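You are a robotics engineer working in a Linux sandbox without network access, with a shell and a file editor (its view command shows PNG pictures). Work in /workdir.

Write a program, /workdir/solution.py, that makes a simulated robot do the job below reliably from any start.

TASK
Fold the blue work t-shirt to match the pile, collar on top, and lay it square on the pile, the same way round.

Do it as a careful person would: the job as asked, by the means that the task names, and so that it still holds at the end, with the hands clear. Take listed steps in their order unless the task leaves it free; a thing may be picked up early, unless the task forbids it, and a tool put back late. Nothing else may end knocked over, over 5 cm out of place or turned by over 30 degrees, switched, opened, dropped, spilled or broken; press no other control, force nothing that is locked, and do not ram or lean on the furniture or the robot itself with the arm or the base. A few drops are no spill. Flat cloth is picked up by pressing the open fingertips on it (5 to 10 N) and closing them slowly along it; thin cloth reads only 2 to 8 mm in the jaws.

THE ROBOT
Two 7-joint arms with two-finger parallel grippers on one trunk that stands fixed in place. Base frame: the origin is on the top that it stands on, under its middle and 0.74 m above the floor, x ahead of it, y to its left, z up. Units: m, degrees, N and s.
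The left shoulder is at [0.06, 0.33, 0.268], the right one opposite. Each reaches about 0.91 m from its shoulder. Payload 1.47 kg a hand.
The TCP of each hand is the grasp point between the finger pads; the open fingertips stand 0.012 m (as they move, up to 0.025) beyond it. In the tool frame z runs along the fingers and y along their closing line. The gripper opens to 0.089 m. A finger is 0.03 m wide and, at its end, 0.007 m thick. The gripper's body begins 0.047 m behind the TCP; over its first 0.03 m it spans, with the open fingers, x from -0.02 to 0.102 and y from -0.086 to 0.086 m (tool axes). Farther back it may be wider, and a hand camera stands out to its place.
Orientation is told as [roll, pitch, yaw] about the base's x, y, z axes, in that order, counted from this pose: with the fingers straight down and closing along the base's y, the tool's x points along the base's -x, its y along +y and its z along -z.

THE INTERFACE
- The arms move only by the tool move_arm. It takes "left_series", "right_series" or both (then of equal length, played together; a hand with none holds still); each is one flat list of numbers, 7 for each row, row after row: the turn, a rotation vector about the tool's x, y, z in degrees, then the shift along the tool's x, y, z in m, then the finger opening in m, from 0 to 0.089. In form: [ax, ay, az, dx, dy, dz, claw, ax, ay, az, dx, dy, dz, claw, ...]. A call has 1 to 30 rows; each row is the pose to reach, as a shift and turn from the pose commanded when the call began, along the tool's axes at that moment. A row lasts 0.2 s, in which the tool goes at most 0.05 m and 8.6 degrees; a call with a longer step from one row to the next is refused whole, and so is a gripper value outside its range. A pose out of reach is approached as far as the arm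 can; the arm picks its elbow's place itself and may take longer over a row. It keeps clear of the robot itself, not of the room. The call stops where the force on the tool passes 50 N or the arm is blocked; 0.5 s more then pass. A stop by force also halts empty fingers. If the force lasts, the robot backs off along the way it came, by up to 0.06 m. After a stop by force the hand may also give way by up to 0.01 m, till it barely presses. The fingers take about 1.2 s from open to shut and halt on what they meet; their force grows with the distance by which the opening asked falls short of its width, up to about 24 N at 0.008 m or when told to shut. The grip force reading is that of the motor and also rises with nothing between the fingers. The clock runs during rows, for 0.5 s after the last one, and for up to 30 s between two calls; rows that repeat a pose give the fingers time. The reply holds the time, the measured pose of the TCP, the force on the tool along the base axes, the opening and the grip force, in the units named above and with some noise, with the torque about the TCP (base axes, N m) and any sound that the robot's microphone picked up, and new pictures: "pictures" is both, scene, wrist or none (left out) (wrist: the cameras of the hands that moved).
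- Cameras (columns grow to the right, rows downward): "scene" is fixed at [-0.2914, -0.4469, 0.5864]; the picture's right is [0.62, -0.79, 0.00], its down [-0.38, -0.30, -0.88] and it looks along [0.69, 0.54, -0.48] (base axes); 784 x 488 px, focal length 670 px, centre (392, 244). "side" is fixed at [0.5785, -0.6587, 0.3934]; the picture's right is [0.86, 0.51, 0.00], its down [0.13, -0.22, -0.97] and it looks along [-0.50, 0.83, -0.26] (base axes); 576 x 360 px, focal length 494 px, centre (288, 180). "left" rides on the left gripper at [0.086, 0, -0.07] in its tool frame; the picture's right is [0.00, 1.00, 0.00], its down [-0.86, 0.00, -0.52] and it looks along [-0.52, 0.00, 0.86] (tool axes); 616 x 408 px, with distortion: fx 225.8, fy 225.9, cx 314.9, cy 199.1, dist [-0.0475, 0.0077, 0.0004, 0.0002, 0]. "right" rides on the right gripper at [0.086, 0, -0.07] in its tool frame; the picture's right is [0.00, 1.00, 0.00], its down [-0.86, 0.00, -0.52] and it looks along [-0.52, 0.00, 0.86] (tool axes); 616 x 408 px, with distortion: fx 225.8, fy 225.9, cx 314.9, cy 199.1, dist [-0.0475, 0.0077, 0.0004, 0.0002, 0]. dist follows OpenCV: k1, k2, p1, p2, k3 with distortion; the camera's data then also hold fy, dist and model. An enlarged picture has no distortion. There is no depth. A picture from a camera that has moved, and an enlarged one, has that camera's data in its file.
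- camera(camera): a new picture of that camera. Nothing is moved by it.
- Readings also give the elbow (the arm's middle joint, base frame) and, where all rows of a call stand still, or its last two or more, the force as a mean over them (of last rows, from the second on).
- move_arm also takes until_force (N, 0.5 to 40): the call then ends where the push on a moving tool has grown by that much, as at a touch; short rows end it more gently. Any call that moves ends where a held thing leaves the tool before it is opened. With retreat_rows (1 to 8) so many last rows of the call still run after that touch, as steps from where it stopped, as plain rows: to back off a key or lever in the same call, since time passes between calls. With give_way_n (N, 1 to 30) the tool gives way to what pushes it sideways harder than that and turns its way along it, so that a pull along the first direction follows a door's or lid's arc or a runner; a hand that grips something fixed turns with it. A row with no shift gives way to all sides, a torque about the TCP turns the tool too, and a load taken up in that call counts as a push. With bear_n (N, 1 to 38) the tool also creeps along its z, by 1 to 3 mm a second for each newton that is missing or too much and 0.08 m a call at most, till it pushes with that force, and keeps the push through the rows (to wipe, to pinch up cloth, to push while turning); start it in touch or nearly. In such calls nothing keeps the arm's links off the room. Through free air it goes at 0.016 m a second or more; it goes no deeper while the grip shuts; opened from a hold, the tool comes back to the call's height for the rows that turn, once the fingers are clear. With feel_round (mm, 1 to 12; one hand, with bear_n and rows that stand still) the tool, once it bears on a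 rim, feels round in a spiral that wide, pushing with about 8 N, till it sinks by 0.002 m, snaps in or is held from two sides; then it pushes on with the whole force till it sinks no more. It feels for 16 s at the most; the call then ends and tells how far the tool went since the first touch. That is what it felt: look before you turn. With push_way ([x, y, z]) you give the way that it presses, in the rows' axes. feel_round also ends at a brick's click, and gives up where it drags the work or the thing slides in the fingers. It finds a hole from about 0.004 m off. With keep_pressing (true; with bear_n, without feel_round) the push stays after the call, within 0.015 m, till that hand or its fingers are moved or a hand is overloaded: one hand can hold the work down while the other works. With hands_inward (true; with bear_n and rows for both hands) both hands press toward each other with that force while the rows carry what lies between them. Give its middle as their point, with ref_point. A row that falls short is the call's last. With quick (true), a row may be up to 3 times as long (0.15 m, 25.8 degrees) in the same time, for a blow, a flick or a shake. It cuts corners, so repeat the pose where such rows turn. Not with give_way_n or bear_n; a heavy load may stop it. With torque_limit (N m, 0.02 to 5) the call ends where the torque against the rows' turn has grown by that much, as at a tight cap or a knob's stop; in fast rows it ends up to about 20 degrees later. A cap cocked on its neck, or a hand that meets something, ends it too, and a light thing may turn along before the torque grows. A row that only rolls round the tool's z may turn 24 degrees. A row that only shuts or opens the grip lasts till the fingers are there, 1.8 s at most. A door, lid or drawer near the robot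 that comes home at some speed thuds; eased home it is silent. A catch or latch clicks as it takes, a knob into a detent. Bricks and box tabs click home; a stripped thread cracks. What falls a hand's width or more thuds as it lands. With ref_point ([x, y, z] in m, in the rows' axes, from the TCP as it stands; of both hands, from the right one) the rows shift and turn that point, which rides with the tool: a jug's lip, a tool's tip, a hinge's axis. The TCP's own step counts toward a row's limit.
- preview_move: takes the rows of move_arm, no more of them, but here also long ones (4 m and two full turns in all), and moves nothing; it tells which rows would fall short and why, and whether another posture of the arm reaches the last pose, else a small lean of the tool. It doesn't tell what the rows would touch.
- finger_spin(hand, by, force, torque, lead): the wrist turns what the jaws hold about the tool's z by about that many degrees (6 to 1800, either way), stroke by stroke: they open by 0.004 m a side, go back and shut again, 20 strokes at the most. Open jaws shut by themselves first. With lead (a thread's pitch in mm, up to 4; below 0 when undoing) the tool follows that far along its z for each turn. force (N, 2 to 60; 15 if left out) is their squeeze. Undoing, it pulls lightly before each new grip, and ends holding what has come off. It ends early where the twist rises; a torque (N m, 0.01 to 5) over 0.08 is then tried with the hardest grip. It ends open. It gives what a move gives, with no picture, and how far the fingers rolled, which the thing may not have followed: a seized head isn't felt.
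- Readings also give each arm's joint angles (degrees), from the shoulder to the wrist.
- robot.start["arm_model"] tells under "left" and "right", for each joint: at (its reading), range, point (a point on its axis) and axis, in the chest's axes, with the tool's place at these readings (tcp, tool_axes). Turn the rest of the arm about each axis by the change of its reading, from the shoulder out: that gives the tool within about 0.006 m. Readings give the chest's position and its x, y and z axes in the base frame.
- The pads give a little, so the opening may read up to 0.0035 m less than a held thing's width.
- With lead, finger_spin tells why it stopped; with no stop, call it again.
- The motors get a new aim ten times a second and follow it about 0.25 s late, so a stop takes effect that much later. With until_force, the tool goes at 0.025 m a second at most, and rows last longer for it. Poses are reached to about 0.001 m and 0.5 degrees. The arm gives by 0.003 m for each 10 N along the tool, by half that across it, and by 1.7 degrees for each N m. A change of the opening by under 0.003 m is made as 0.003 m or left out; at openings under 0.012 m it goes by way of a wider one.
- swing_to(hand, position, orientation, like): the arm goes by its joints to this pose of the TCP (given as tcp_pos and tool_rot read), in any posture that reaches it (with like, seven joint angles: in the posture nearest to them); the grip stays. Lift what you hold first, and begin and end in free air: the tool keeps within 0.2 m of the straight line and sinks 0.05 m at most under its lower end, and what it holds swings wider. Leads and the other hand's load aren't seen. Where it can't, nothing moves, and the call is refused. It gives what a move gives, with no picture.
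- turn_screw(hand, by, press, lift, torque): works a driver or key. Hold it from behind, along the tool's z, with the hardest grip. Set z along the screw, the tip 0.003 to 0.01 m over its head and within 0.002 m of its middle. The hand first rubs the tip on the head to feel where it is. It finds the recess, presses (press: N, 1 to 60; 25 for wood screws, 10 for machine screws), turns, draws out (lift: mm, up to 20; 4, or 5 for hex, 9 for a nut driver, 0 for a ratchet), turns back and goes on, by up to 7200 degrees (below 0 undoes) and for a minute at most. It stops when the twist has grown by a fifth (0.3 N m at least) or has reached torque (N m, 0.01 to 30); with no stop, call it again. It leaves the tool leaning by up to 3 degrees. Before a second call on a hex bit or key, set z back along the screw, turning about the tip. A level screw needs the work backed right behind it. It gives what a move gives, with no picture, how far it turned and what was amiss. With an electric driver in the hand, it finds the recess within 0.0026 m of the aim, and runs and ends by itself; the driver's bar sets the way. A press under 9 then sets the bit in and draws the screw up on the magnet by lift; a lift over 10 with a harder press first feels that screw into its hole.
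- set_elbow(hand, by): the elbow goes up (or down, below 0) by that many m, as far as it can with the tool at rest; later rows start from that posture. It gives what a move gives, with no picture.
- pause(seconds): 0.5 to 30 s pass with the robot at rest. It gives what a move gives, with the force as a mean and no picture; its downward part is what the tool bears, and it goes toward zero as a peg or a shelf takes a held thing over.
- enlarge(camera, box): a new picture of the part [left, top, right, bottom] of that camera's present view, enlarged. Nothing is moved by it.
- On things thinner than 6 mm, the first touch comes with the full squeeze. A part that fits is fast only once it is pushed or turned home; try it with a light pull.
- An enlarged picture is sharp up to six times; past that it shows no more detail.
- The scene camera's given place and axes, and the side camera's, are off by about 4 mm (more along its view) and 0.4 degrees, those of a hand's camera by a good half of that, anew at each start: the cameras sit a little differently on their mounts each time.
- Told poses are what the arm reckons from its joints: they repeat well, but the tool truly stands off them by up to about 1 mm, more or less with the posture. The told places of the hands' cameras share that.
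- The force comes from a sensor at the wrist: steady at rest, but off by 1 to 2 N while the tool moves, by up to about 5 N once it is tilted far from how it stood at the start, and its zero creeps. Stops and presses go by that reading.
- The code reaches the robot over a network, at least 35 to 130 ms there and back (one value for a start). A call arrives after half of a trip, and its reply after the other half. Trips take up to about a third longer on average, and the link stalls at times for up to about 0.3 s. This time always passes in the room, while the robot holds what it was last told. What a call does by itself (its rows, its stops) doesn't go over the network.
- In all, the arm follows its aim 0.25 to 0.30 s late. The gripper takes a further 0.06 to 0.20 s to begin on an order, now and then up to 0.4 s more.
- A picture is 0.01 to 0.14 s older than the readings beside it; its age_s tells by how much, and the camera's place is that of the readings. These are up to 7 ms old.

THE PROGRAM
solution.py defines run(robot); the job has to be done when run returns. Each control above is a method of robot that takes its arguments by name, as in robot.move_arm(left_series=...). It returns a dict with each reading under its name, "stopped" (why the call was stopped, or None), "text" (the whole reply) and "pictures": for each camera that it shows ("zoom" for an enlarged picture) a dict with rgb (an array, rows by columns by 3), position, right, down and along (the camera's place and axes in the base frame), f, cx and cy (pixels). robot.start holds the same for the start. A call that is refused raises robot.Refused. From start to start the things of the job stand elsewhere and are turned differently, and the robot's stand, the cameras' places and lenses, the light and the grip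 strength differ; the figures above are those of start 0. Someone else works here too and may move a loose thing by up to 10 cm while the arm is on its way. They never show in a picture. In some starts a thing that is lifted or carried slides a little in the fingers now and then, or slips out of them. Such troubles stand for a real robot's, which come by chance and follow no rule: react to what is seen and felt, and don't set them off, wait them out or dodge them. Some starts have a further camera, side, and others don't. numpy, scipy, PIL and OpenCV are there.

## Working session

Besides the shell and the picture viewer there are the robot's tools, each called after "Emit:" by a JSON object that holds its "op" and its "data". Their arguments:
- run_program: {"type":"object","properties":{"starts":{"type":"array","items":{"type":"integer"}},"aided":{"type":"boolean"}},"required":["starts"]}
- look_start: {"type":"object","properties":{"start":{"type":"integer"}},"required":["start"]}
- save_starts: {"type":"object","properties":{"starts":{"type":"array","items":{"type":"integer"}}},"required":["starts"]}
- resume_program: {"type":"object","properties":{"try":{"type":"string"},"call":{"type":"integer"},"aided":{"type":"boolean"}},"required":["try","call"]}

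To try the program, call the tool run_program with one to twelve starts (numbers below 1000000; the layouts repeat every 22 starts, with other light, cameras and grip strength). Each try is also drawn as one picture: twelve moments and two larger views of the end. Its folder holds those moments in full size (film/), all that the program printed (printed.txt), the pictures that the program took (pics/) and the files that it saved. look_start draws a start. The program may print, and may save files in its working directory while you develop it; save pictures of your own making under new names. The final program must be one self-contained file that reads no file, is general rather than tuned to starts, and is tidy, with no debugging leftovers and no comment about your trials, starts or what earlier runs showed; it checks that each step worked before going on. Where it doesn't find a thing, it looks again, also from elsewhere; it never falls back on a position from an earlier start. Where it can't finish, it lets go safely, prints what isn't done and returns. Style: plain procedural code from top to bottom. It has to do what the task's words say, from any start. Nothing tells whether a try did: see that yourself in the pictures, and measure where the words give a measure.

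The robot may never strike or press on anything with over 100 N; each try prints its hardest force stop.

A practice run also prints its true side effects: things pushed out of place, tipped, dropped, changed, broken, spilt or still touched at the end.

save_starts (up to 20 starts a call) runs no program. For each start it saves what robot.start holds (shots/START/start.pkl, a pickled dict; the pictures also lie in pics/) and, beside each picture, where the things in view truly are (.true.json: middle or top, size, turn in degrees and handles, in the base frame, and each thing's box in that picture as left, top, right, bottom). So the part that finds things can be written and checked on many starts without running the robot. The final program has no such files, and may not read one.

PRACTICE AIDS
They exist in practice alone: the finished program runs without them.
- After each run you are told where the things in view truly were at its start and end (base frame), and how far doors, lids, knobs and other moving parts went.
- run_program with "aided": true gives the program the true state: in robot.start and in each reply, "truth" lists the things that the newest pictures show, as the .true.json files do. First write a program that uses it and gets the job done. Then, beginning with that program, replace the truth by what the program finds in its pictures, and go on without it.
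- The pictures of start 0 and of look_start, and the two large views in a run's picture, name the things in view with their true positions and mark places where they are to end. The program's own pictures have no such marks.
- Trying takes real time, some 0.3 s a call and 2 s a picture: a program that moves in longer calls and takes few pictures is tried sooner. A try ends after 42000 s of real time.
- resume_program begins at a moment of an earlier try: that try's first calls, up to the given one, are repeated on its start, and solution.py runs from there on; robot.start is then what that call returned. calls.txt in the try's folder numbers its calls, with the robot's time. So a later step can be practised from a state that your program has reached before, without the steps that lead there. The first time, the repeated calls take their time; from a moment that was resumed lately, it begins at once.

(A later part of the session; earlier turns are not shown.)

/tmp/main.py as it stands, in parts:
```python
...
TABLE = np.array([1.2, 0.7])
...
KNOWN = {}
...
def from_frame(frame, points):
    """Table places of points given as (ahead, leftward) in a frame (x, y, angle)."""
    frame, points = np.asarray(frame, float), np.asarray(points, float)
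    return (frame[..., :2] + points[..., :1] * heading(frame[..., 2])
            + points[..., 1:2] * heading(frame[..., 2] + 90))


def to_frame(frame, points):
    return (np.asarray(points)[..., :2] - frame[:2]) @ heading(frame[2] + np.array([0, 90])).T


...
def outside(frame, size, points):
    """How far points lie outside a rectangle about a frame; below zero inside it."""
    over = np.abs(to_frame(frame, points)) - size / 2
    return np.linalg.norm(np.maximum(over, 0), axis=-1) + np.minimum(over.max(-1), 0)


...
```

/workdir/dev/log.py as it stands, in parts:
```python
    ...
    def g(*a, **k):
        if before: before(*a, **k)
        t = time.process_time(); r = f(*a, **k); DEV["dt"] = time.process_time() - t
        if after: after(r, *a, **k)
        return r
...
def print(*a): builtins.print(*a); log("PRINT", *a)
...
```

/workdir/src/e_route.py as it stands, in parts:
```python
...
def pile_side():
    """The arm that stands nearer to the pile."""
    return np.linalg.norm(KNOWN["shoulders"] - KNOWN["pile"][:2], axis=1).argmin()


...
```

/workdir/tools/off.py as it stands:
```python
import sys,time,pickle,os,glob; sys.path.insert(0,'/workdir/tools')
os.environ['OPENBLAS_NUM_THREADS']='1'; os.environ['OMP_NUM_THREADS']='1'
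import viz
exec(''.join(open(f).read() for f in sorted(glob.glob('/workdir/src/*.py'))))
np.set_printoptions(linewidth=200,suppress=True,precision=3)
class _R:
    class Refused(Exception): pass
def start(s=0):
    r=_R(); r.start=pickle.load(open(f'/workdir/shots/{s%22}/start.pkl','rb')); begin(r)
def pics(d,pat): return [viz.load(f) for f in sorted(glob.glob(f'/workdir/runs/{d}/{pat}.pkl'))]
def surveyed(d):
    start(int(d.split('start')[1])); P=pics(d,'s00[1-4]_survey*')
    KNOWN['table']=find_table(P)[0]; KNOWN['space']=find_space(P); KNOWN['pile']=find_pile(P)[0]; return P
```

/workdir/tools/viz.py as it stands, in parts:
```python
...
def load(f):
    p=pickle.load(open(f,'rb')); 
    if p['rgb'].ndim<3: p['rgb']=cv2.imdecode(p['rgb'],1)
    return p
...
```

View /workdir/view/a.jpg

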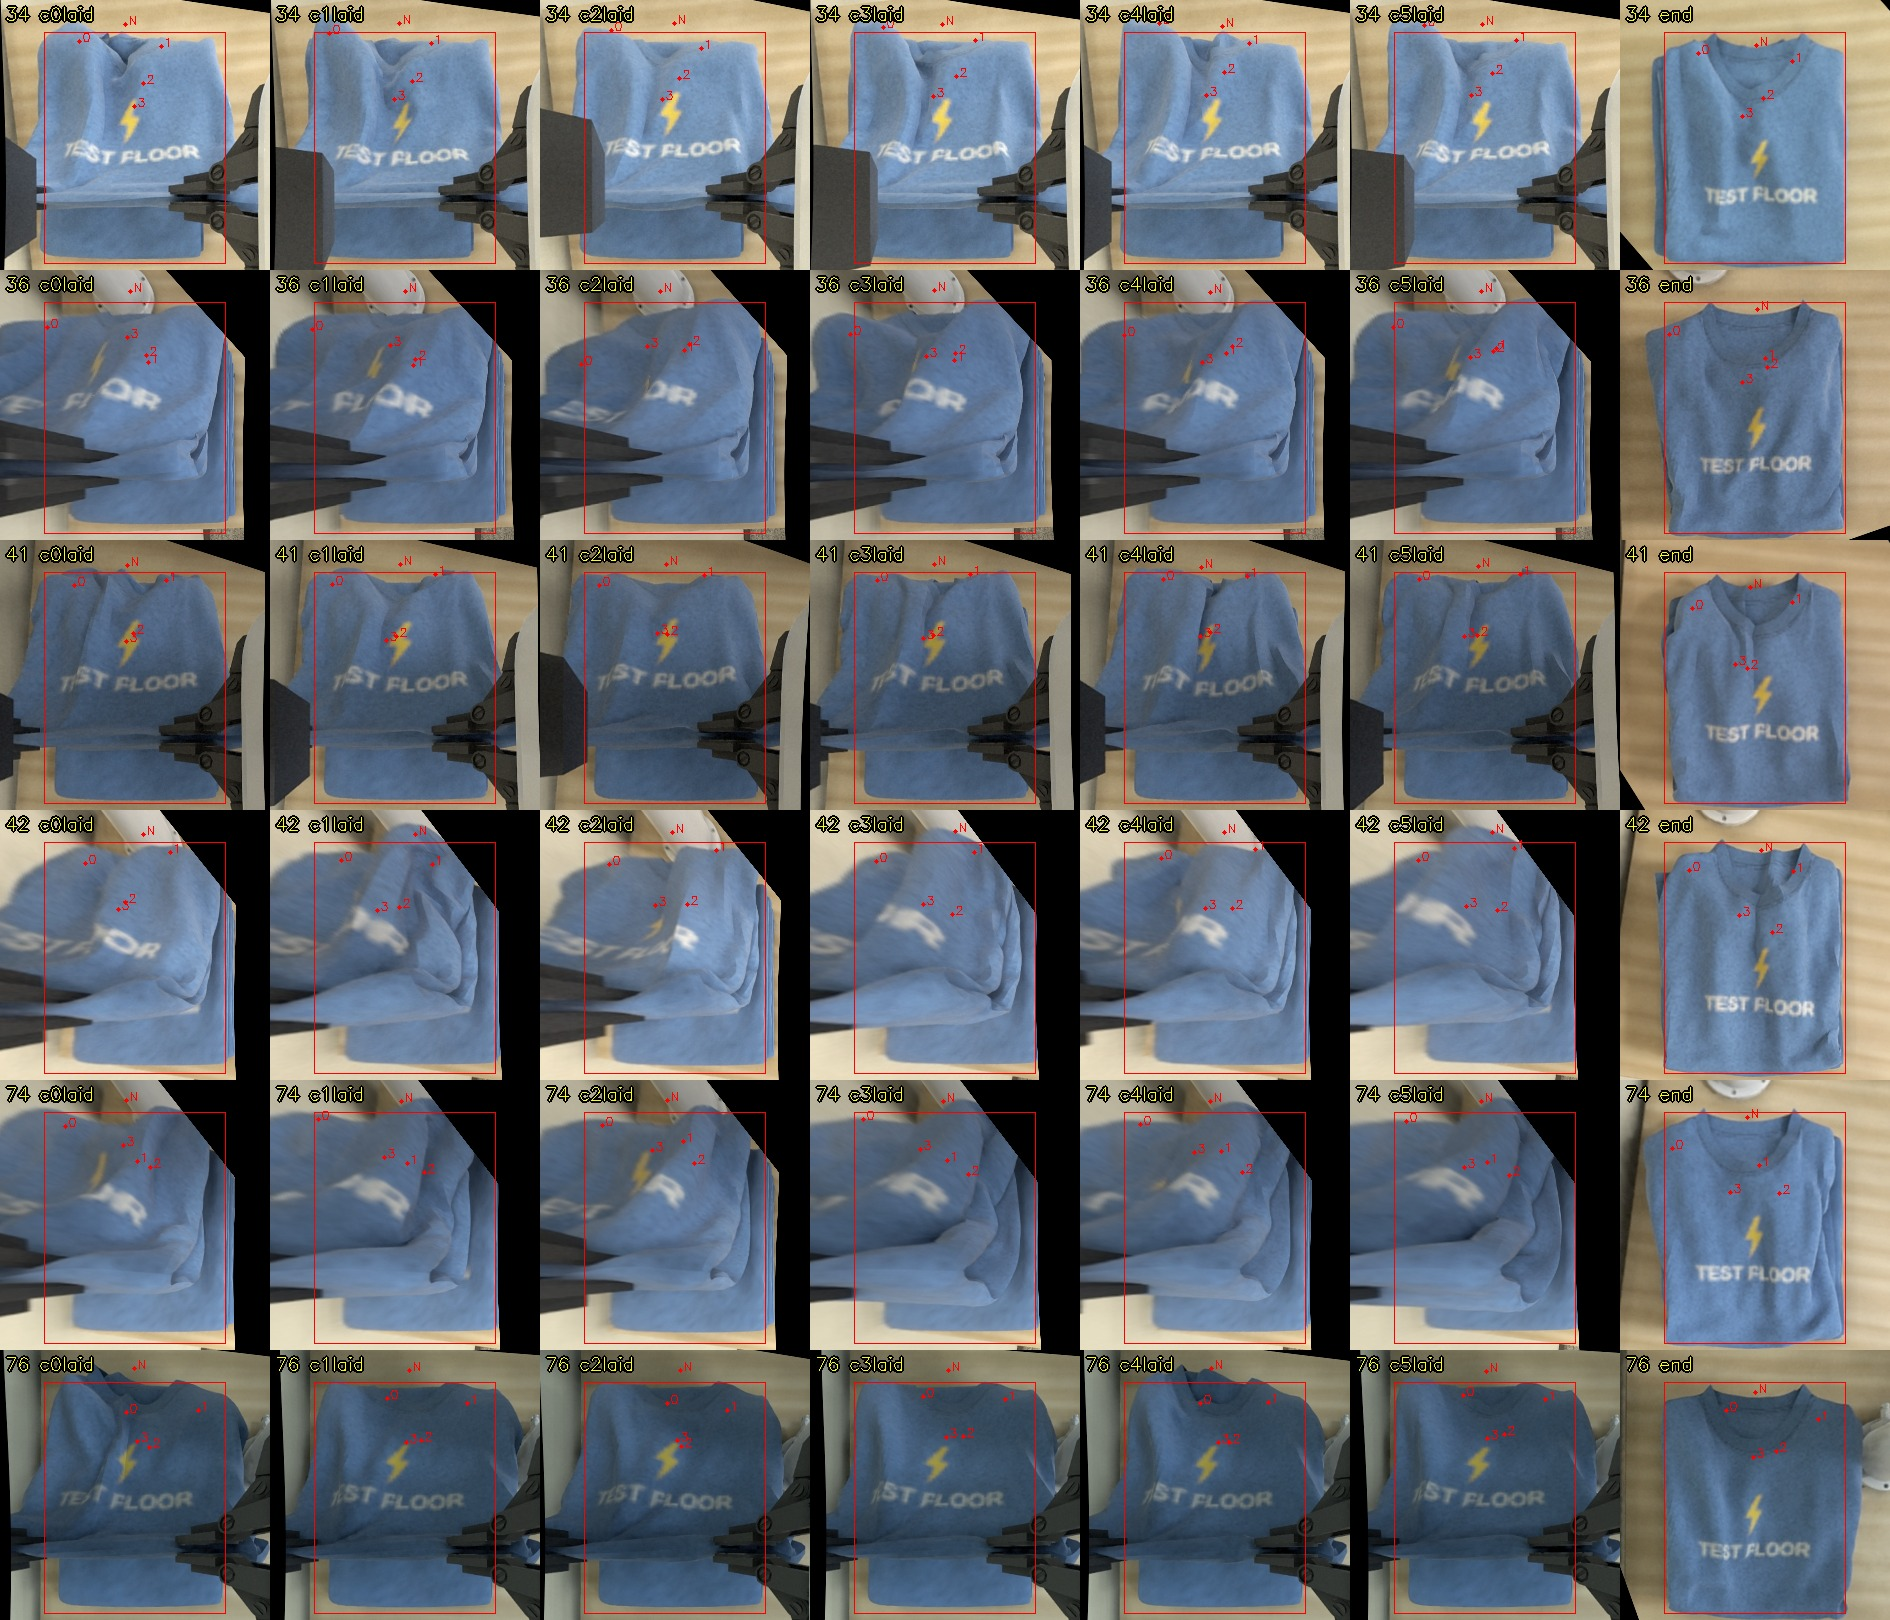

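View /workdir/view/c.jpg

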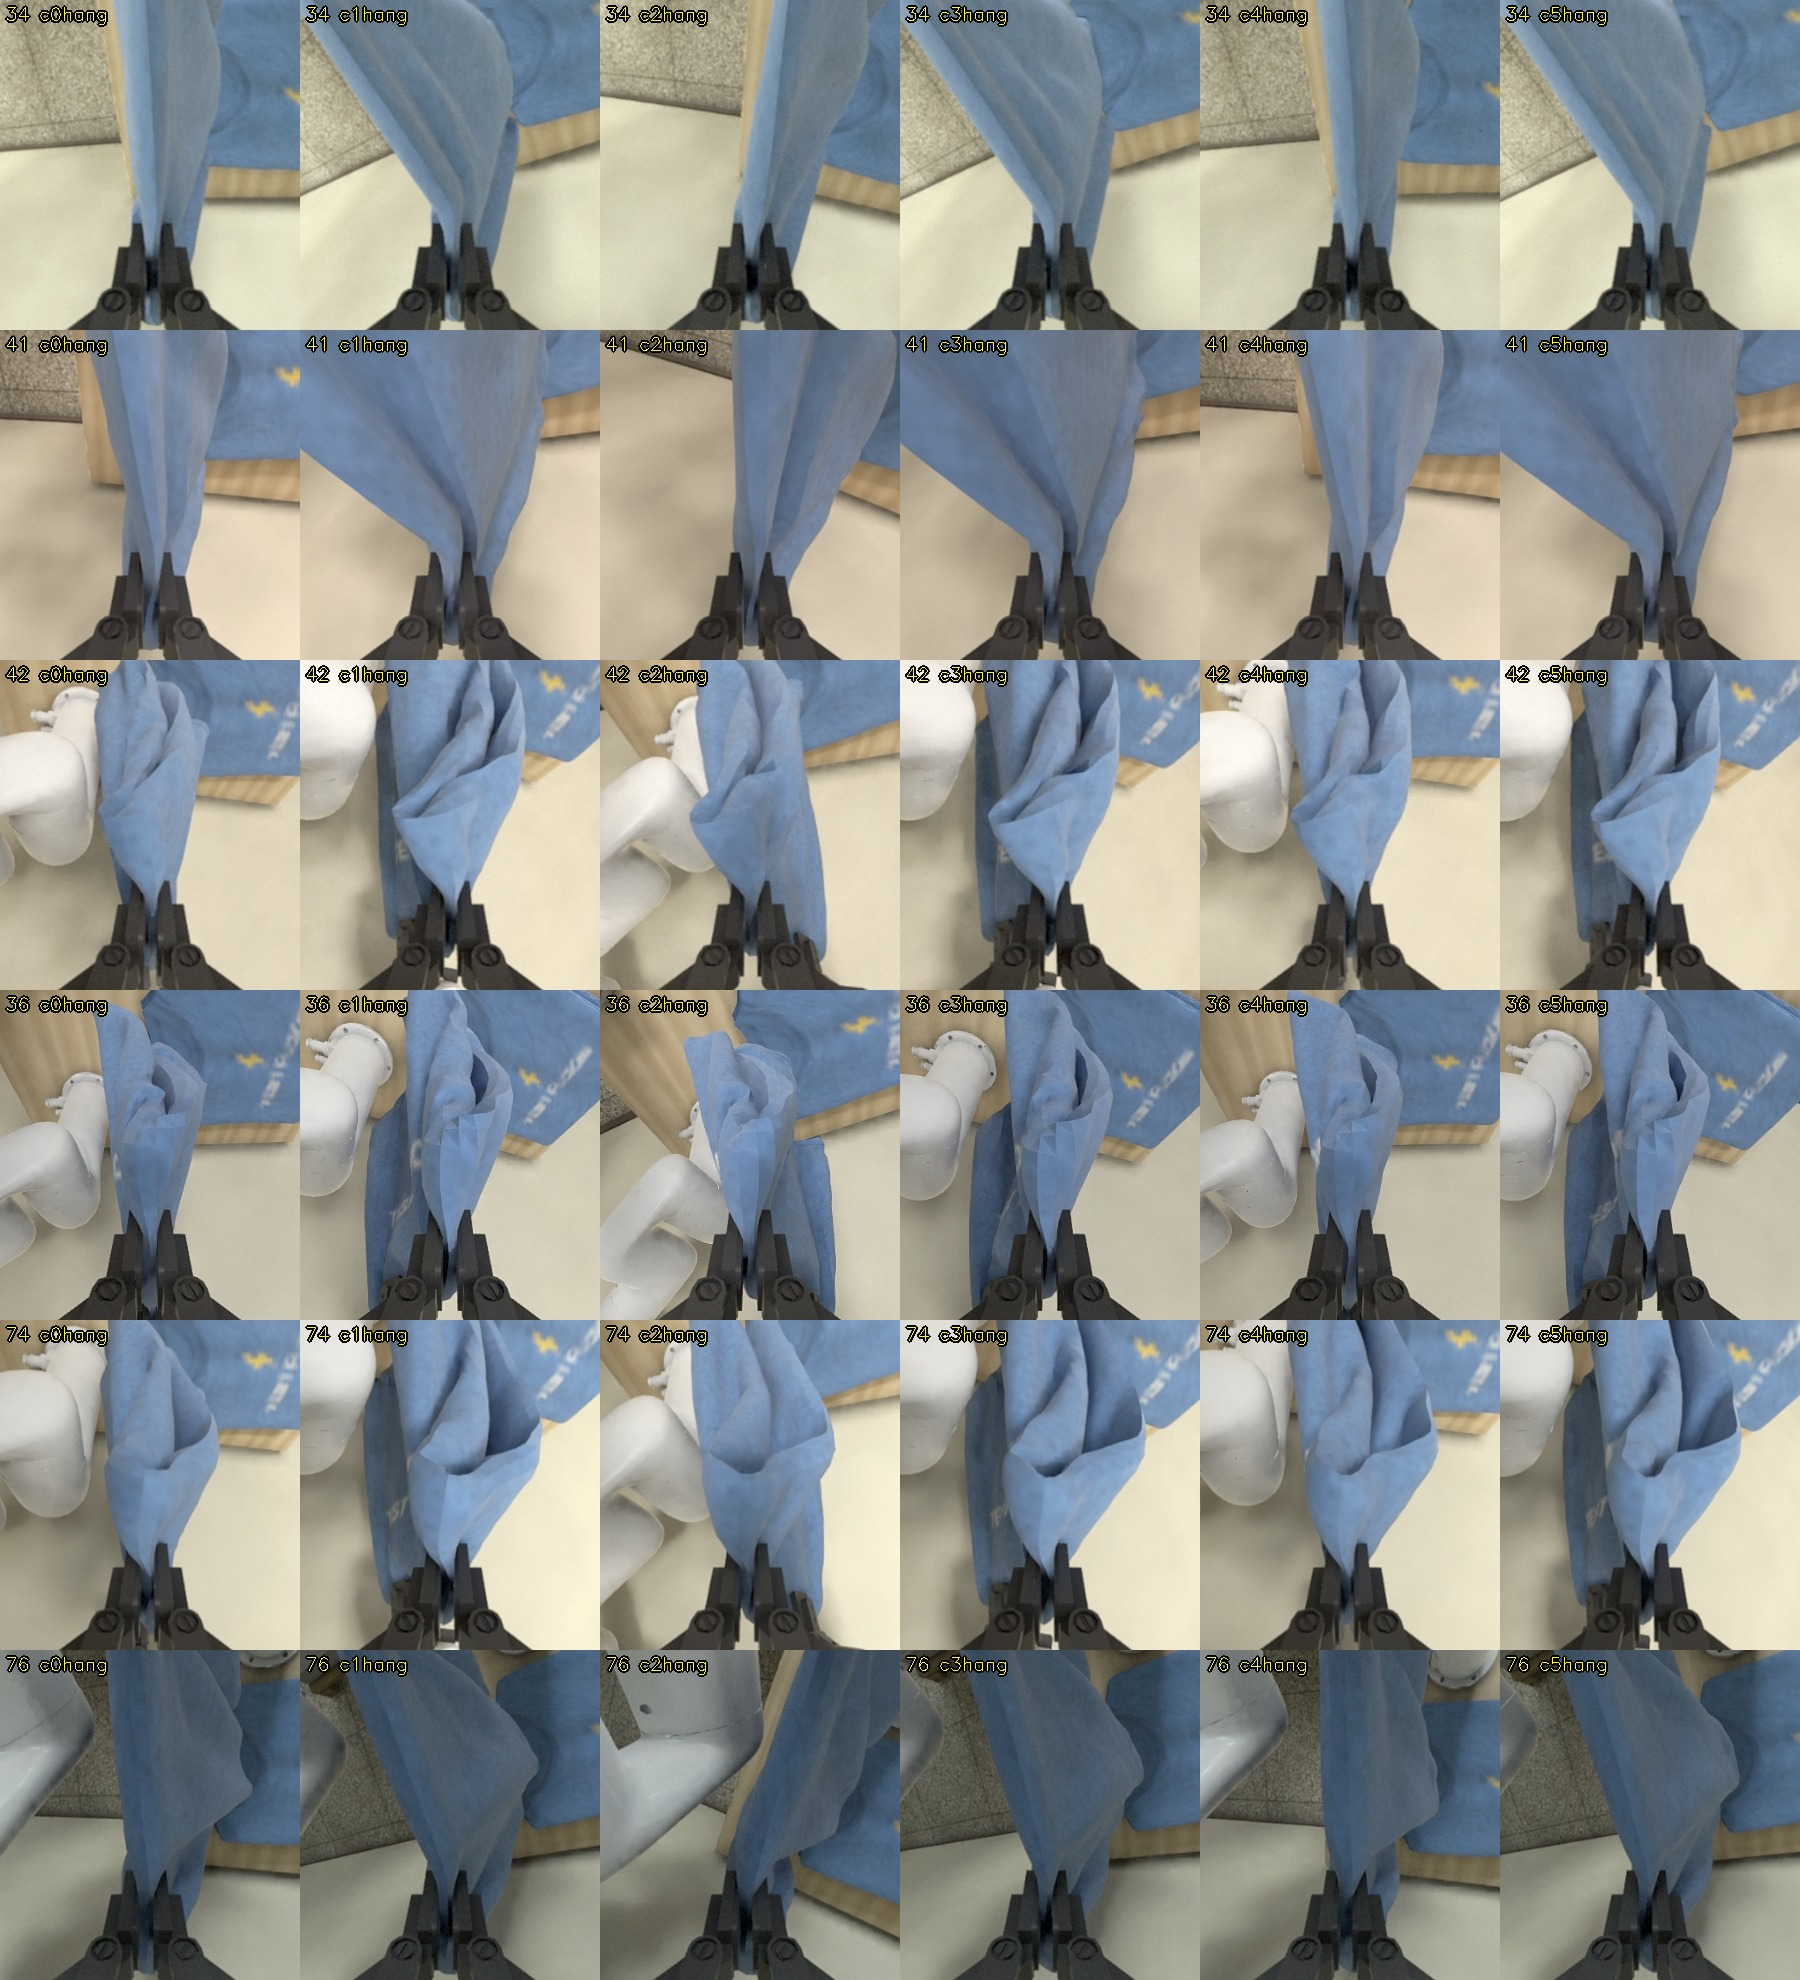

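```bash
cd /workdir && cat tools/plantest.py; python3 - <<'E'
exec(open('/workdir/tools/off.py').read())
seen={}
for d in sorted(glob.glob('runs/0[23]*')):
    ks=sorted(glob.glob(d+'/known_*.pk'),key=lambda f:int(f.split('_')[-1][:-3]))
    if len(ks)>2: seen[int(d.split('start')[1])%22]=(d,ks[-1])
for s,(d,f) in sorted(seen.items()):
    k=pickle.load(open(f,'rb'))[0]; KNOWN.update(k); far=1-pile_side(); P=k['pile']
    a,b=to_frame(P,k['shoulders'][far]),to_frame(P,k['shoulders'][1-far])
    R=lambda x,y:np.hypot(a[0]-x,abs(a[1])-y)
    print(s,d,'far',a,'near',b,'mast',to_frame(P,(0,0)),'reach touch .15/.18/.21/.24',np.array([R(x,.07) for x in (.15,.18,.21,.24)]),'end %.3f'%R(-.152,.07),'table edge %.2f'%(-outside(k['table'],TABLE,from_frame(P,(.2,.1*np.sign(a[1]))))+.2))
# truth in the hang and the landings
for d in sorted(glob.glob('runs/031*')):
    print(d)
    for n in range(6):
        o=[]
        for tag in('hang','laid'):
            for f in sorted(glob.glob(d+f'/s*c{n}{tag}*')):
                p=pickle.load(open(f,'rb')); t=[t for t in p['truth'] or [] if t['name'].startswith('blue')]
                if t:
                    t=t[0];F=p['known']['pile']; g=lambda q:np.round(np.r_[to_frame(F,np.array(q)),q[2]]*1000).astype(int)
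                    o+=[tag,'N',g(t['neck']),'C',g(t['centre'])[:2],*([g(q) for q in t['own_corners'][:2]] if tag=='hang' else [np.ptp([g(q)[1] for q in t['corners']])])]; break
        print(' ',n,*o)
print(t)
E
```

```text
exec(open('/workdir/tools/off.py').read())
TR=pickle.load(open('dev/truth.pkl','rb')); start(0)
TA=dict(A=(.138,-.187,90),B=(.303,-.173,135),b=(.236,-.17,135),C=(.26,.185,90),D=(.238,.11,90))
LAY={0:('A',.188,-.59,87),6:('A',.192,-.576,84),10:('A',.142,-.569,91),1:('B',.596,-.427,127),5:('B',.547,-.457,142),9:('B',.641,-.33,134),11:('B',.582,-.392,129),12:('B',.559,-.438,128),15:('b',.558,-.352,140),16:('b',.528,-.394,124),18:('B',.578,-.427,131),19:('B',.563,-.407,139),21:('B',.54,-.445,123),
2:('C',.234,.57,-94),7:('C',.22,.58,-90),17:('C',.26,.58,-87),3:('D',.36,-.25,96),4:('D',.36,-.254,90),8:('D',.35,-.26,99),13:('D',.36,-.25,83),14:('D',.36,-.23,87),20:('D',.35,-.24,98)}
def setup(s):
    k,x,y,a=LAY[s]; KNOWN['table']=np.array(TA[k],float); KNOWN['pile']=np.array([x,y,wrapped(a+90)],float)
    KNOWN['space']=find_space(pics('015_start%d'%dict(A=0,B=5,b=16,C=2,D=3)[k],'s00[1-4]_*'))
NAMES=sum([[h+n for n in ['tip']*3+['level']+['twist']*2+['lean']*3+['lim%d'%i for i in range(1,8)]+['reg']*2+['low%d'%i for i in range(23)]+['edge%d'%i for i in range(4,23)]+['stand%d'%i for i in range(4,23)]+['self%d'%i for i in range(11,23)]] for h in 'LR'],[])+['stretch']+['cross%d'%i for i in range(23)]
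def balls_of(i,q):
    pl,tu,_,_=arm_chain(i,q); return pl[:,RIDES_ON]+np.einsum('nbij,bj->nbi',tu[:,RIDES_ON],KNOWN['arms'][i]['balls'])
def fine(run): return np.concatenate([run[:-1]+t*np.diff(run,axis=0) for t in (0,.25,.5,.75,1)])
def gap(a,ra,b,rb): return (np.linalg.norm(a[:,:,None]-b[:,None],axis=-1)-ra[:,None]-rb).min()
def room_gap(run):
    T=KNOWN['table']; p=to_frame(T,KNOWN['pile'][:2]); su=np.sign(p[0]); sv=np.sign(heading(KNOWN['pile'][2])@heading(T[2]+90))
    r=RADII; w=[];c=[]; BB=[]; st=[]
    for i in (0,1):
        b3=balls_of(i,fine(run)[:,i]); BB.append(b3); b=to_frame(T,b3)*[su,sv]; st+=[gap(b3[:,4:],r[4:],STAND_BALLS[None,:,:3],STAND_BALLS[:,3]),gap(b3[:,11:],r[11:],b3[:,:5],r[:5])]
        w.append((.62-b[...,0]-r).min()); c.append((np.hypot(np.maximum(b[...,0]+.4,0),np.maximum(.38-b[...,1],0))-r).min())
    return round(min(w),3),round(min(c),3),'body',round(min(st),3),'arms',round(gap(BB[0],r,BB[1],r),3)
def real(run):
    out=[run[0].copy()]
    for a,b in zip(run,run[1:]):
        Q=np.repeat(out[-1][None],4,0)
        for i in (0,1):
            _,_,tp,tl=arm_chain(i,np.array([a[i],b[i]])); q=out[-1][i]; S=Slerp([0,1],Rotation.from_matrix(tl))
            for k,t in enumerate((.25,.5,.75,1)):
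                T=S(t).as_matrix(); P=tp[0]+t*(tp[1]-tp[0])
                for _ in range(2):
                    pl,tu,tip,tool=[x[0] for x in arm_chain(i,q[None])]; ax=np.einsum('kij,kj->ki',tu,KNOWN['arms'][i]['axis'])
                    J=np.c_[np.cross(ax,tip-pl),ax].T; q=q+np.degrees(J.T@np.linalg.solve(J@J.T+1e-4*np.eye(6),np.r_[P-tip,Rotation.from_matrix(T@tool.T).as_rotvec()]))
                Q[k,i]=q
        out+=list(Q)
    return np.array(out)[::4]
def realinfo(run):
    r=real(run); return 'dq %d hard %.1f'%(np.abs(r-run).max(),crowding(r,0))+' '+' '.join(x if isinstance(x,str) else '%.3f'%x for x in room_gap(r))
_route=route; route=lambda *a:dict(_route(*a),frame=a[5])
def report(name,routes,tries,verbose=False):
    t=time.process_time(); P=ranked(routes,tries); p=P[0]; run=p['run']; aims=np.concatenate(list(p['aims'].values())); F=faults(run,aims,1)**2
    top=sorted([(F[:,j].sum(),NAMES[j],F[:,j].argmax()) for j in range(F.shape[1])])[::-1][:4]
    err=max(np.linalg.norm(held_point(*arm_chain(i,run[:,i])[2:])-aims[:,i,:3],axis=1)[aims[:,i,5]>=100].max() for i in (0,1))
    W=[way_up(p[k][0]) for k in ('hover','away')]
    print(' ',name,'%.0fs'%(time.process_time()-t),[round(p['cost']) for p in P],'price %.0f'%p['price'],p['frame'],'err %.3f'%err,realinfo(run),' '.join('%s@%d:%.0f'%(n,k,v) for v,n,k in top if v>2),
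          *['WAY '+realinfo(w) for w in (W[0][::-1],W[1]) if crowding(real(w),.3)>.2 or min(room_gap(real(w))[:2])<.015],flush=True)
    if verbose: print(np.c_[run[:,0],run[:,1],F.sum(1)].round().astype(int))
    return p
def strip_of(p,flat):
    f=p['frame']; sh=np.argmin(to_frame(flat,p['aims']['hover'][0])[:,0]); return moved(f,(0,0),90*np.sign(to_frame(f,p['aims']['away'][0][sh])[1]))
if __name__=='__main__':
  for s in map(int,sys.argv[2].split(',')):
    setup(s); print(s,LAY[s]); w=sys.argv[1]; v='v' in w
    oc=np.array(TR[s]['blue work t-shirt'][s]['own_corners'])[2:,:2]; ends=left_first(oc+(oc[::-1]-oc)*.04)
    R=sleeve_routes(ends,180 if abs(KNOWN['pile'][2])>90 else 0,.56,.65); f1=(report('P1',R,30,v) if '1' in w else R[0])['frame']
    R=hem_routes(hands_at(f1,.02,.425),0 if heading(KNOWN['pile'][2])[0]<0 else 180)
    f2=(report('P2',R,15,v) if '2' in w else R[0])['frame']
    if not set(w)&set('34'): continue
    oc_=[]; _oc=globals().get('_oc',onward_cost); onward_cost=lambda c:(oc_.append((c,_oc(c))),oc_[-1][1])[1]
    R=strip_routes([from_frame(f2,[(.05,k*.118),(.295,k*.128)]) for k in (-1,1)],(.4,.4))
    print('   strips',*[(c.round(2).tolist(),round(o)) for (c,o) in oc_])
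    p=report('P3',R,30,v)
    if '4' in w: report('P4',pile_routes(moved(strip_of(p,f2),(-.04,0))),60,v)
0 runs/029_start88 far [ 0.173 -0.912] near [ 0.141 -0.253] mast [ 0.217 -0.58 ] reach touch .15/.18/.21/.24 [0.843 0.843 0.843 0.845] end 0.903 table edge 0.41
1 runs/030_start67 far [-0.029 -0.927] near [ 0.371 -0.402] mast [ 0.219 -0.701] reach touch .15/.18/.21/.24 [0.875 0.882 0.89  0.898] end 0.866 table edge 0.39
2 runs/030_start112 far [-0.081 -0.918] near [-0.142 -0.261] mast [-0.171 -0.595] reach touch .15/.18/.21/.24 [0.879 0.888 0.897 0.907] end 0.851 table edge 0.40
3 runs/030_start69 far [ 0.254 -0.607] near [0.309 0.051] mast [ 0.341 -0.283] reach touch .15/.18/.21/.24 [0.547 0.542 0.538 0.537] end 0.673 table edge 0.46
4 runs/030_start26 far [ 0.329 -0.577] near [0.306 0.082] mast [ 0.377 -0.245] reach touch .15/.18/.21/.24 [0.538 0.529 0.521 0.515] end 0.699 table edge 0.49
5 runs/029_start93 far [-0.321 -0.87 ] near [ 0.199 -0.464] mast [-0.024 -0.714] reach touch .15/.18/.21/.24 [0.928 0.944 0.96  0.977] end 0.818 table edge 0.31
6 runs/030_start72 far [ 0.234 -0.889] near [ 0.161 -0.233] mast [ 0.257 -0.554] reach touch .15/.18/.21/.24 [0.823 0.82  0.819 0.819] end 0.905 table edge 0.42
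7 runs/029_start51 far [-0.195 -0.907] near [-0.175 -0.247] mast [-0.245 -0.575] reach touch .15/.18/.21/.24 [0.905 0.917 0.929 0.943] end 0.838 table edge 0.38
8 runs/031_start74 far [ 0.215 -0.623] near [0.3   0.032] mast [ 0.317 -0.303] reach touch .15/.18/.21/.24 [0.557 0.554 0.553 0.553] end 0.664 table edge 0.46
9 runs/030_start53 far [-0.035 -0.879] near [ 0.419 -0.4  ] mast [ 0.235 -0.681] reach touch .15/.18/.21/.24 [0.83  0.837 0.845 0.854] end 0.817 table edge 0.48
10 runs/031_start76 far [ 0.08 -0.9 ] near [ 0.084 -0.24 ] mast [ 0.142 -0.571] reach touch .15/.18/.21/.24 [0.833 0.836 0.84  0.845] end 0.862 table edge 0.36
11 runs/025_start33 far [-0.04 -0.89] near [ 0.37  -0.372] mast [ 0.212 -0.668] reach touch .15/.18/.21/.24 [0.841 0.849 0.857 0.866] end 0.828 table edge 0.40
12 runs/031_start34 far [-0.086 -0.885] near [ 0.323 -0.367] mast [ 0.165 -0.663] reach touch .15/.18/.21/.24 [0.848 0.857 0.867 0.878] end 0.817 table edge 0.36
13 runs/028_start57 far [ 0.363 -0.56 ] near [0.299 0.097] mast [ 0.391 -0.225] reach touch .15/.18/.21/.24 [0.534 0.523 0.513 0.505] end 0.711 table edge 0.49
14 runs/031_start36 far [ 0.331 -0.554] near [0.306 0.106] mast [ 0.378 -0.222] reach touch .15/.18/.21/.24 [0.516 0.506 0.498 0.492] end 0.683 table edge 0.48
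15 runs/029_start103 far [-0.194 -0.818] near [ 0.307 -0.387] mast [ 0.096 -0.648] reach touch .15/.18/.21/.24 [0.823 0.836 0.85  0.864] end 0.749 table edge 0.45
16 runs/029_start82 far [-0.014 -0.864] near [ 0.356 -0.317] mast [ 0.221 -0.624] reach touch .15/.18/.21/.24 [0.81  0.817 0.825 0.833] end 0.806 table edge 0.43
17 runs/029_start105 far [-0.257 -0.885] near [-0.207 -0.226] mast [-0.292 -0.551] reach touch .15/.18/.21/.24 [0.911 0.924 0.939 0.954] end 0.821 table edge 0.35
18 runs/027_start40 far [-0.064 -0.928] near [ 0.342 -0.408] mast [ 0.186 -0.705] reach touch .15/.18/.21/.24 [0.885 0.892 0.901 0.911] end 0.863 table edge 0.36
19 runs/031_start41 far [-0.228 -0.861] near [ 0.269 -0.427] mast [ 0.06  -0.689] reach touch .15/.18/.21/.24 [0.877 0.89  0.904 0.919] end 0.794 table edge 0.36
20 runs/031_start42 far [ 0.197 -0.606] near [0.304 0.045] mast [ 0.31 -0.29] reach touch .15/.18/.21/.24 [0.538 0.537 0.536 0.538] end 0.640 table edge 0.46
21 runs/025_start43 far [-0.016 -0.907] near [ 0.34  -0.351] mast [ 0.213 -0.661] reach touch .15/.18/.21/.24 [0.853 0.859 0.867 0.875] end 0.848 table edge 0.35
runs/031_start34
  0 hang N [217  17 103] C [180   7] [178  93  98] [213 -12 119] laid N [192  15  58] C [28 -3] 265
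  1 hang N [216  17 102] C [184   9] [189 114  98] [186 -15 114] laid N [194   8  45] C [29 -1] 269
  2 hang N [223  16 102] C [181  10] [184 100  96] [189 -11 112] laid N [194   1  31] C [29 -1] 279
  3 hang N [206   8 101] C [183   4] [186  94  95] [180 -28 111] laid N [192   5  39] C [32 -2] 274
  4 hang N [193   9 100] C [178   5] [184  79  95] [172 -24 108] laid N [189 -11  45] C [33 -5] 265
  5 hang N [203   4 102] C [185   5] [190  95  94] [179 -33 109] laid N [191   4  36] C [32 -2] 275
runs/031_start36
  0 hang N [200  14  96] C [175  19] [157 139 121] [123  -7 140] laid N [197   7  22] C [32 12] 311
  1 hang N [194   7  95] C [172  18] [175 134 120] [117  -8 142] laid N [197   0  25] C [30 14] 308
  2 hang N [199  26  96] C [174  25] [126 146 130] [143  -4 139] laid N [197  22  26] C [29 17] 312
  3 hang N [194  17  94] C [170  18] [162 138 116] [125  -8 137] laid N [197  17  40] C [28 16] 322
  4 hang N [205   4  93] C [174  17] [154 130 117] [136  -6 138] laid N [195   7  26] C [32 12] 311
  5 hang N [187   4  92] C [172  18] [171 139 119] [137   1 137] laid N [196   6  26] C [30 17] 319
runs/031_start41
  0 hang N [167  20 105] C [176  16] [175  89 112] [211 -18 113] laid N [191  11  46] C [28  3] 260
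  1 hang N [207  27 103] C [175  22] [196 115 113] [195 -24 110] laid N [192   7  33] C [29  5] 265
  2 hang N [217  25 103] C [184  18] [195 100 109] [215 -39 107] laid N [192  13  29] C [32  7] 257
  3 hang N [204  23  99] C [177  21] [194 116 110] [196 -32 105] laid N [191  17  31] C [29  7] 261
  4 hang N [193  18 102] C [176  17] [194  96 109] [203 -30 107] laid N [186  21  33] C [31  2] 257
  5 hang N [201  24  99] C [175  23] [192 116 111] [195 -29 108] laid N [189  10  28] C [30  4] 263
runs/031_start42
  0 hang N [206  -8  97] C [175  11] [168  76 111] [187 -22 116] laid N [192 -14  20] C [29  8] 263
  1 hang N [215  -8  97] C [173  17] [174  96 111] [171 -19 118] laid N [192 -16  27] C [26 14] 262
  2 hang N [217   7  96] C [175  20] [158 111 113] [189 -39 114] laid N [195   3  20] C [27  8] 262
  3 hang N [202   4  96] C [172  18] [172  97 111] [178 -28 106] laid N [196 -16  28] C [25 12] 258
  4 hang N [215  -5  95] C [175  15] [169  89 108] [175 -39 104] laid N [195 -14  25] C [28  6] 260
  5 hang N [206  -1  98] C [173  16] [174  91 110] [177 -30 106] laid N [196 -12  27] C [28 14] 258
runs/031_start74
  0 hang N [202  28  98] C [175  22] [168 123 111] [138  16 133] laid N [199  13  25] C [30 14] 257
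  1 hang N [205  15  98] C [175  20] [191 119 110] [133  10 138] laid N [197   6  25] C [28 18] 269
  2 hang N [212  16  97] C [177  21] [159 119 106] [187   2 135] laid N [198  12  23] C [30 12] 286
  3 hang N [192  16  93] C [172  19] [190 113 108] [158   6 134] laid N [197   3  24] C [28 15] 270
  4 hang N [210   5  94] C [174  16] [176 106 104] [169  -6 133] laid N [196   7  24] C [28 15] 274
  5 hang N [193  13  92] C [173  19] [189 111 107] [151   7 133] laid N [197   6  24] C [26 17] 271
runs/031_start76
  0 hang N [221   0 103] C [176  -8] [140   5 123] [178 -67 115] laid N [202   0  50] C [ 26 -12] 279
  1 hang N [191  -7 100] C [179  -9] [143  16 117] [186 -65 117] laid N [199  -7  33] C [ 28 -11] 293
  2 hang N [217   5 103] C [178  -6] [152   1 121] [168 -55 113] laid N [199  -8  31] C [25 -8] 282
  3 hang N [184  -1  97] C [181  -7] [152  21 112] [189 -60 114] laid N [198  -5  31] C [30 -9] 280
  4 hang N [195   6  98] C [177  -7] [137  11 115] [180 -47 111] laid N [201   5  53] C [29 -9] 269
  5 hang N [177   0  95] C [180  -6] [149  23 110] [186 -57 111] laid N [197  -3  29] C [31 -9] 278
{'name': 'blue work t-shirt', 'centre': [0.115, -0.561, 0.09], 'corners': [[0.231, -0.704, 0.158], [0.239, -0.437, 0.155], [-0.05, -0.429, 0.046], [-0.057, -0.707, 0.053]], 'top_z': 0.193, 'own_corners': [[-0.013, -0.604, 0.065], [-0.007, -0.477, 0.065], [0.047, -0.54, 0.066], [0.054, -0.566, 0.069]], 'lies_open': 0.26, 'neck': [-0.051, -0.568, 0.029]}
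```

```bash
cd /workdir && cat tools/flare.py; python3 tools/strips.py '031*'; python3 tools/flare.py '025*,027*,028*,029*,031*'; python3 tools/packs.py '031*' 440 4 1
```

```text
# flare of the pack's shoulders against the strip's half widths and the pinch
exec(open('/workdir/tools/off.py').read())
def raw(p,U,h):
    r=np.concatenate([U,np.full(U.shape[:-1]+(1,),h)],-1)-p['position']; d=r@p['along']
    return cv2.remap(p['rgb'],np.float32(p['cx']+p['f']*(r@p['right'])/d-.5),np.float32(p['cy']+p.get('fy',p['f'])*(r@p['down'])/d-.5),cv2.INTER_LINEAR)
num=lambda s:np.array(re.findall(r'-?\d+\.?\d*',s),float)
for d in sorted(sum([glob.glob('runs/'+a) for a in sys.argv[1].split(',')],[])):
    fs=sorted(glob.glob(d+'/s*lay_on_pile_*T.pkl')); pr=[(f,g) for f,g in zip(fs,fs[1:]) if 'leftT' in f and 'rightT' in g]
    zs=sorted(glob.glob(d+'/s*pack*zoom.pkl'))[:4]
    if not pr or not zs: continue
    P=list(map(viz.load,pr[0])); KNOWN.update(P[0]['known']); c=find_shirt(P,.008); F=find_print(P,depth_in(c)>.02,.012)
    if F is None: continue
    L=open(d+'/log.txt').read()
    m=re.search(r'== lay_on_pile.*?pinched([^\n]*)',L,re.S); v=num(m.group(1)); pin=to_frame(F,v[:6].reshape(2,3))
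    h=num((['0 '*6]+re.findall(r'  at ([^\n]*?) err',L[:L.index('== lay_on_pile')]))[-1]).reshape(2,3); held=np.sign(to_frame(F,h)[:,1].mean())
    Z=[viz.load(f) for f in zs]; pile=Z[0]['known']['pile']; Z.sort(key=lambda p:np.linalg.norm(p['position'][:2]-pile[:2])); z=Z[0]
    T=lambda h:(lambda im:(im[...,2]-im[...,0])/(im[...,2]+im[...,0]+20))(raw(z,GRID,h)*1.)
    _bm=blue_map; blue_map=lambda pictures,places,height:looked_up(T(height),places)
    G=find_print([z],outside(pile,FOLDED,GRID)<-.02,.085); blue_map=_bm
    if G is None: continue
    pk=ndimage.binary_fill_holes(T(.07)>BLUE); tr=[t for t in z['truth'] or [] if t['name'].startswith('blue')]
    st=[t for p in P for t in p['truth'] or [] if t['name'].startswith('blue')]
    n0=to_frame(F,st[0]['neck']) if st else np.zeros(2); n1=to_frame(G,tr[0]['neck']) if tr else np.zeros(2)
    for sg in (1,-1):
        e=[sg*to_frame(F,edge_along(c,from_frame(F,(a,0)),F[2]+90*sg))[1] for a in (-.36,-.112,.05,.16)]; k=np.argmax(sg*pin[:,1])
        g=[sg*to_frame(G,edge_along(pk,from_frame(G,(a,0)),G[2]+90*sg))[1] for a in (-.06,.05,.16)]
        cuffs=''
        if st and tr:
            j=2+np.argmin([sg*to_frame(F,q)[1] for q in st[0]['own_corners'][2:]]); j=2 if sg<0 else 3
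            hm=0 if sg>0 else 1
            cuffs='cuff %s -> %s hem %d -> %d'%(np.int32(1000*to_frame(F,st[0]['own_corners'][j])*[1,sg]),np.int32(1000*to_frame(G,tr[0]['own_corners'][j])*[1,sg]),1000*sg*to_frame(F,st[0]['own_corners'][hm])[1],1000*sg*to_frame(G,tr[0]['own_corners'][hm])[1])
        print(d[5:].replace('start','') if sg>0 else ' '*6,'held' if sg==held else 'laid','wall' if sg>0 else 'far ',np.int32(np.round(np.array(e)*1000)),'p %3d w %.1f'%(1000*sg*pin[k,1],v[6+k]),'pack',np.int32(np.round(np.array(g)*1000)),'flare %3d'%(1000*(g[2]-sg*n1[1]-e[3]+sg*n0[1])),cuffs)
stations [-0.39  -0.33  -0.22  -0.112  0.     0.1    0.16 ]
031_34 held [134 132 130 132 132 138 138] pinch  72 w 6.8 
       laid [129 137 137 135 133 132 129] pinch  55 w 6.5 
031_36 held [114 118 118 122 125 130 128] pinch  53 w 6.0 
       laid [ 51 134 147 147 141 136 131] pinch  81 w 7.7 
031_41 laid [148 150 140 137 140 142 131] pinch  76 w 7.6 
       held [ 30 134 132 131 126 123 118] pinch  49 w 7.2 
031_42 laid [145 135 139 141 140 140 132] pinch  72 w 6.5 
       held [132 133 128 126 126 128 126] pinch  64 w 6.7 
031_74 held [124 124 121 123 123 129 133] pinch  58 w 6.4 
       laid [147 141 144 142 137 134 129] pinch  80 w 7.2 
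031_76 laid [134 134 136 134 134 133 129] pinch  68 w 6.7 
       held [147 141 139 139 144 152 149] pinch  56 w 7.1 
025_33 held wall [123 125 124 125] p  78 w 7.7 pack [132 143 162] flare  36 cuff [108 -85] -> [156  10] hem 28 -> 97
       laid far  [134 130 125 119] p  66 w 7.7 pack [138 146 148] flare  29 cuff [ 97 -82] -> [150   0] hem 31 -> 59
025_35 held wall [117 120 122 123] p  69 w 7.3 pack [133 152 162] flare  37 cuff [104 -93] -> [165  11] hem 45 -> 154
       laid far  [145 133 125 119] p  87 w 8.1 pack [136 131 128] flare  10 cuff [ 88 -88] -> [126   3] hem 64 -> 24
025_38 held wall [120 118 117 115] p  68 w 7.3 pack [118 111  99] flare -20 cuff [ 92 -77] -> [104 -44] hem 34 -> 39
       laid far  [142 139 132 128] p  77 w 7.5 pack [143 147 140] flare  16 cuff [102 -66] -> [136  20] hem 46 -> 54
025_43 laid wall [ 88 130 136 135] p  74 w 7.7 pack [143 157 179] flare  41 cuff [ 88 -70] -> [147  98] hem 29 -> 120
       held far  [149 136 124 118] p  71 w 9.6 pack [127 135 143] flare  27 cuff [111 -83] -> [124 -39] hem 63 -> 69
025_44 laid wall [117 129 126 119] p  76 w 7.6 pack [133 133 136] flare  14 cuff [ 85 -79] -> [129   2] hem 40 -> 28
       held far  [146 132 129 131] p  68 w 8.0 pack [136 143 153] flare  24 cuff [114 -81] -> [153 -32] hem 102 -> 75
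025_61 laid wall [138 130 128 125] p  78 w 8.1 pack [130 144 172] flare  41 cuff [ 93 -61] -> [133  29] hem 67 -> 134
       held far  [133 129 127 122] p  75 w 6.0 pack [140 137 130] flare  13 cuff [ 84 -84] -> [139 -25] hem 60 -> 58
027_40 held wall [123 126 125 125] p  46 w 6.8 pack [130 142 146] flare  15 cuff [109 -77] -> [138 -44] hem 36 -> 82
       laid far  [136 131 123 116] p  54 w 6.8 pack [135 128 120] flare   9 cuff [ 91 -81] -> [128 -13] hem 57 -> 13
027_47 held wall [106 116 119 116] p  28 w 7.2 pack [128 133 137] flare  20 cuff [ 96 -75] -> [120 -38] hem 45 -> 78
       laid far  [149 147 138 126] p  70 w 7.2 pack [147 141 139] flare  13 cuff [ 98 -49] -> [123 -13] hem 89 -> 0
027_49 held wall [143 131 130 128] p  50 w 7.2 pack [138 135 137] flare  31 cuff [ 91 -67] -> [143  33] hem 155 -> 131
       laid far  [123 123 120 116] p  82 w 8.0 pack [131 128 128] flare -10 cuff [ 89 -93] -> [130 -18] hem 56 -> 20
027_54 held wall [129 126 126 123] p  45 w 7.1 pack [135 138 144] flare  35 cuff [110 -72] -> [135 -37] hem 47 -> 85
       laid far  [142 129 125 122] p  39 w 6.8 pack [128 134 129] flare  -7 cuff [ 97 -76] -> [146  19] hem 78 -> 32
027_59 held wall [118 125 124 108] p  45 w 5.2 pack [121 129 131] flare  34 cuff [190 113] -> [189 119] hem 35 -> 62
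       laid far  [147 131 118 122] p  44 w 6.8 pack [152 156 146] flare  12 cuff [ 96 -81] -> [117  34] hem 63 -> 71
027_68 laid wall [127 121 118 110] p  51 w 8.4 pack [ 95 123 140] flare  56 cuff [ 59 -27] -> [111  -9] hem 96 -> 57
       held far  [116 114 115 117] p  38 w 7.6 pack [145 138 144] flare   0 cuff [105 -99] -> [128 -58] hem 8 -> 22
028_66 laid wall [151 136 133 131] p  56 w 6.7 pack [141 134 130] flare  -8 cuff [ 97 -69] -> [133  43] hem 64 -> 77
       held far  [128 127 128 128] p  58 w 6.7 pack [127 143 157] flare  36 cuff [106 -82] -> [164  11] hem 27 -> 60
028_71 laid wall [125 121 117 116] p  50 w 7.5 pack [116 120 124] flare  17 cuff [ 93 -87] -> [123 -19] hem 92 -> 49
       held far  [130 120 119 120] p  84 w 6.3 pack [148 165 173] flare  43 cuff [108 -93] -> [164  11] hem 30 -> 131
028_83 laid wall [129 121 118 121] p  47 w 8.0 pack [110 108 109] flare   3 cuff [ 98 -69] -> [109 -24] hem 52 -> 69
       held far  [134 125 121 116] p  83 w 4.8 pack [150 170 169] flare  37 cuff [ 88 -95] -> [167  45] hem 71 -> 116
028_90 laid wall [132 132 128 122] p  58 w 8.3 pack [134 123 122] flare  12 cuff [ 86 -61] -> [122   1] hem 48 -> 48
       held far  [113 113 115 115] p  33 w 7.3 pack [126 133 125] flare  -2 cuff [  94 -101] -> [134 -66] hem 25 -> 55
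029_103 held wall [129 122 122 124] p  57 w 6.8 pack [129 133 138] flare  27 cuff [101 -49] -> [132 -30] hem 49 -> 84
       laid far  [146 133 113 121] p  48 w 8.4 pack [141 148 149] flare  14 cuff [102 -84] -> [136 -13] hem 84 -> 86
029_105 held wall [132 136 135 132] p  65 w 8.0 pack [120 121 121] flare  15 cuff [ 98 -58] -> [141  -5] hem 71 -> 56
       laid far  [121 129 128 125] p  63 w 7.6 pack [154 159 156] flare   4 cuff [ 90 -69] -> [139  42] hem 12 -> 57
029_51 held wall [147 129 129 126] p  64 w 7.2 pack [121 132 134] flare  22 cuff [101 -67] -> [147  -7] hem 68 -> 43
       laid far  [125 123 129 128] p  66 w 7.5 pack [132 146 150] flare   7 cuff [110 -81] -> [143   3] hem 35 -> 42
029_88 held wall [117 123 127 126] p  52 w 7.9 pack [131 137 149] flare  33 cuff [ 97 -86] -> [125  -6] hem 42 -> 55
       laid far  [144 138 134 129] p  75 w 6.8 pack [140 157 154] flare  14 cuff [ 91 -68] -> [167  26] hem 52 -> 73
029_93 held wall [128 126 127 126] p  58 w 7.6 pack [125 140 144] flare  17 cuff [106 -75] -> [144 -22] hem 40 -> 58
       laid far  [133 127 123 119] p  66 w 6.7 pack [134 137 139] flare  20 cuff [ 94 -88] -> [145  11] hem 21 -> 28
031_34 held wall [135 132 136 138] p  72 w 6.8 pack [166 166 171] flare  44 cuff [ 88 -48] -> [119  29] hem 71 -> 98
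       laid far  [135 135 133 129] p  55 w 6.5 pack [130 131 128] flare -12 cuff [ 97 -69] -> [148   3] hem 32 -> 48
031_36 held wall [116 122 128 128] p  53 w 6.0 pack [133 146 164] flare  43 cuff [ 98 -70] -> [125  19] hem 28 -> 131
       laid far  [157 147 138 131] p  81 w 7.7 pack [135 133 135] flare  -3 cuff [ 89 -44] -> [149  20] hem 105 -> 17
031_41 laid wall [152 137 138 131] p  76 w 7.6 pack [139 145 136] flare   4 cuff [ 58 -10] -> [103  41] hem 67 -> 109
       held far  [136 131 124 118] p  49 w 7.2 pack [135 132 122] flare   4 cuff [ 82 -77] -> [ 97 -23] hem 75 -> 46
031_42 laid wall [143 141 141 132] p  72 w 6.5 pack [144 156 170] flare  22 cuff [ 81 -29] -> [136  41] hem 70 -> 124
       held far  [131 126 128 126] p  64 w 6.7 pack [134 124 116] flare   5 cuff [ 78 -61] -> [114  11] hem 67 -> 37
031_74 held wall [125 123 125 133] p  58 w 6.4 pack [133 154 168] flare  39 cuff [ 92 -74] -> [124  38] hem 51 -> 131
       laid far  [146 142 135 129] p  80 w 7.2 pack [142 137 133] flare   0 cuff [ 97 -62] -> [124  36] hem 74 -> 4
031_76 laid wall [132 134 134 129] p  68 w 6.7 pack [132 135 142] flare   3 cuff [ 91 -67] -> [141   0] hem 36 -> 40
       held far  [142 139 147 149] p  56 w 7.1 pack [149 166 172] flare  32 cuff [117 -38] -> [151  36] hem 70 -> 102
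```

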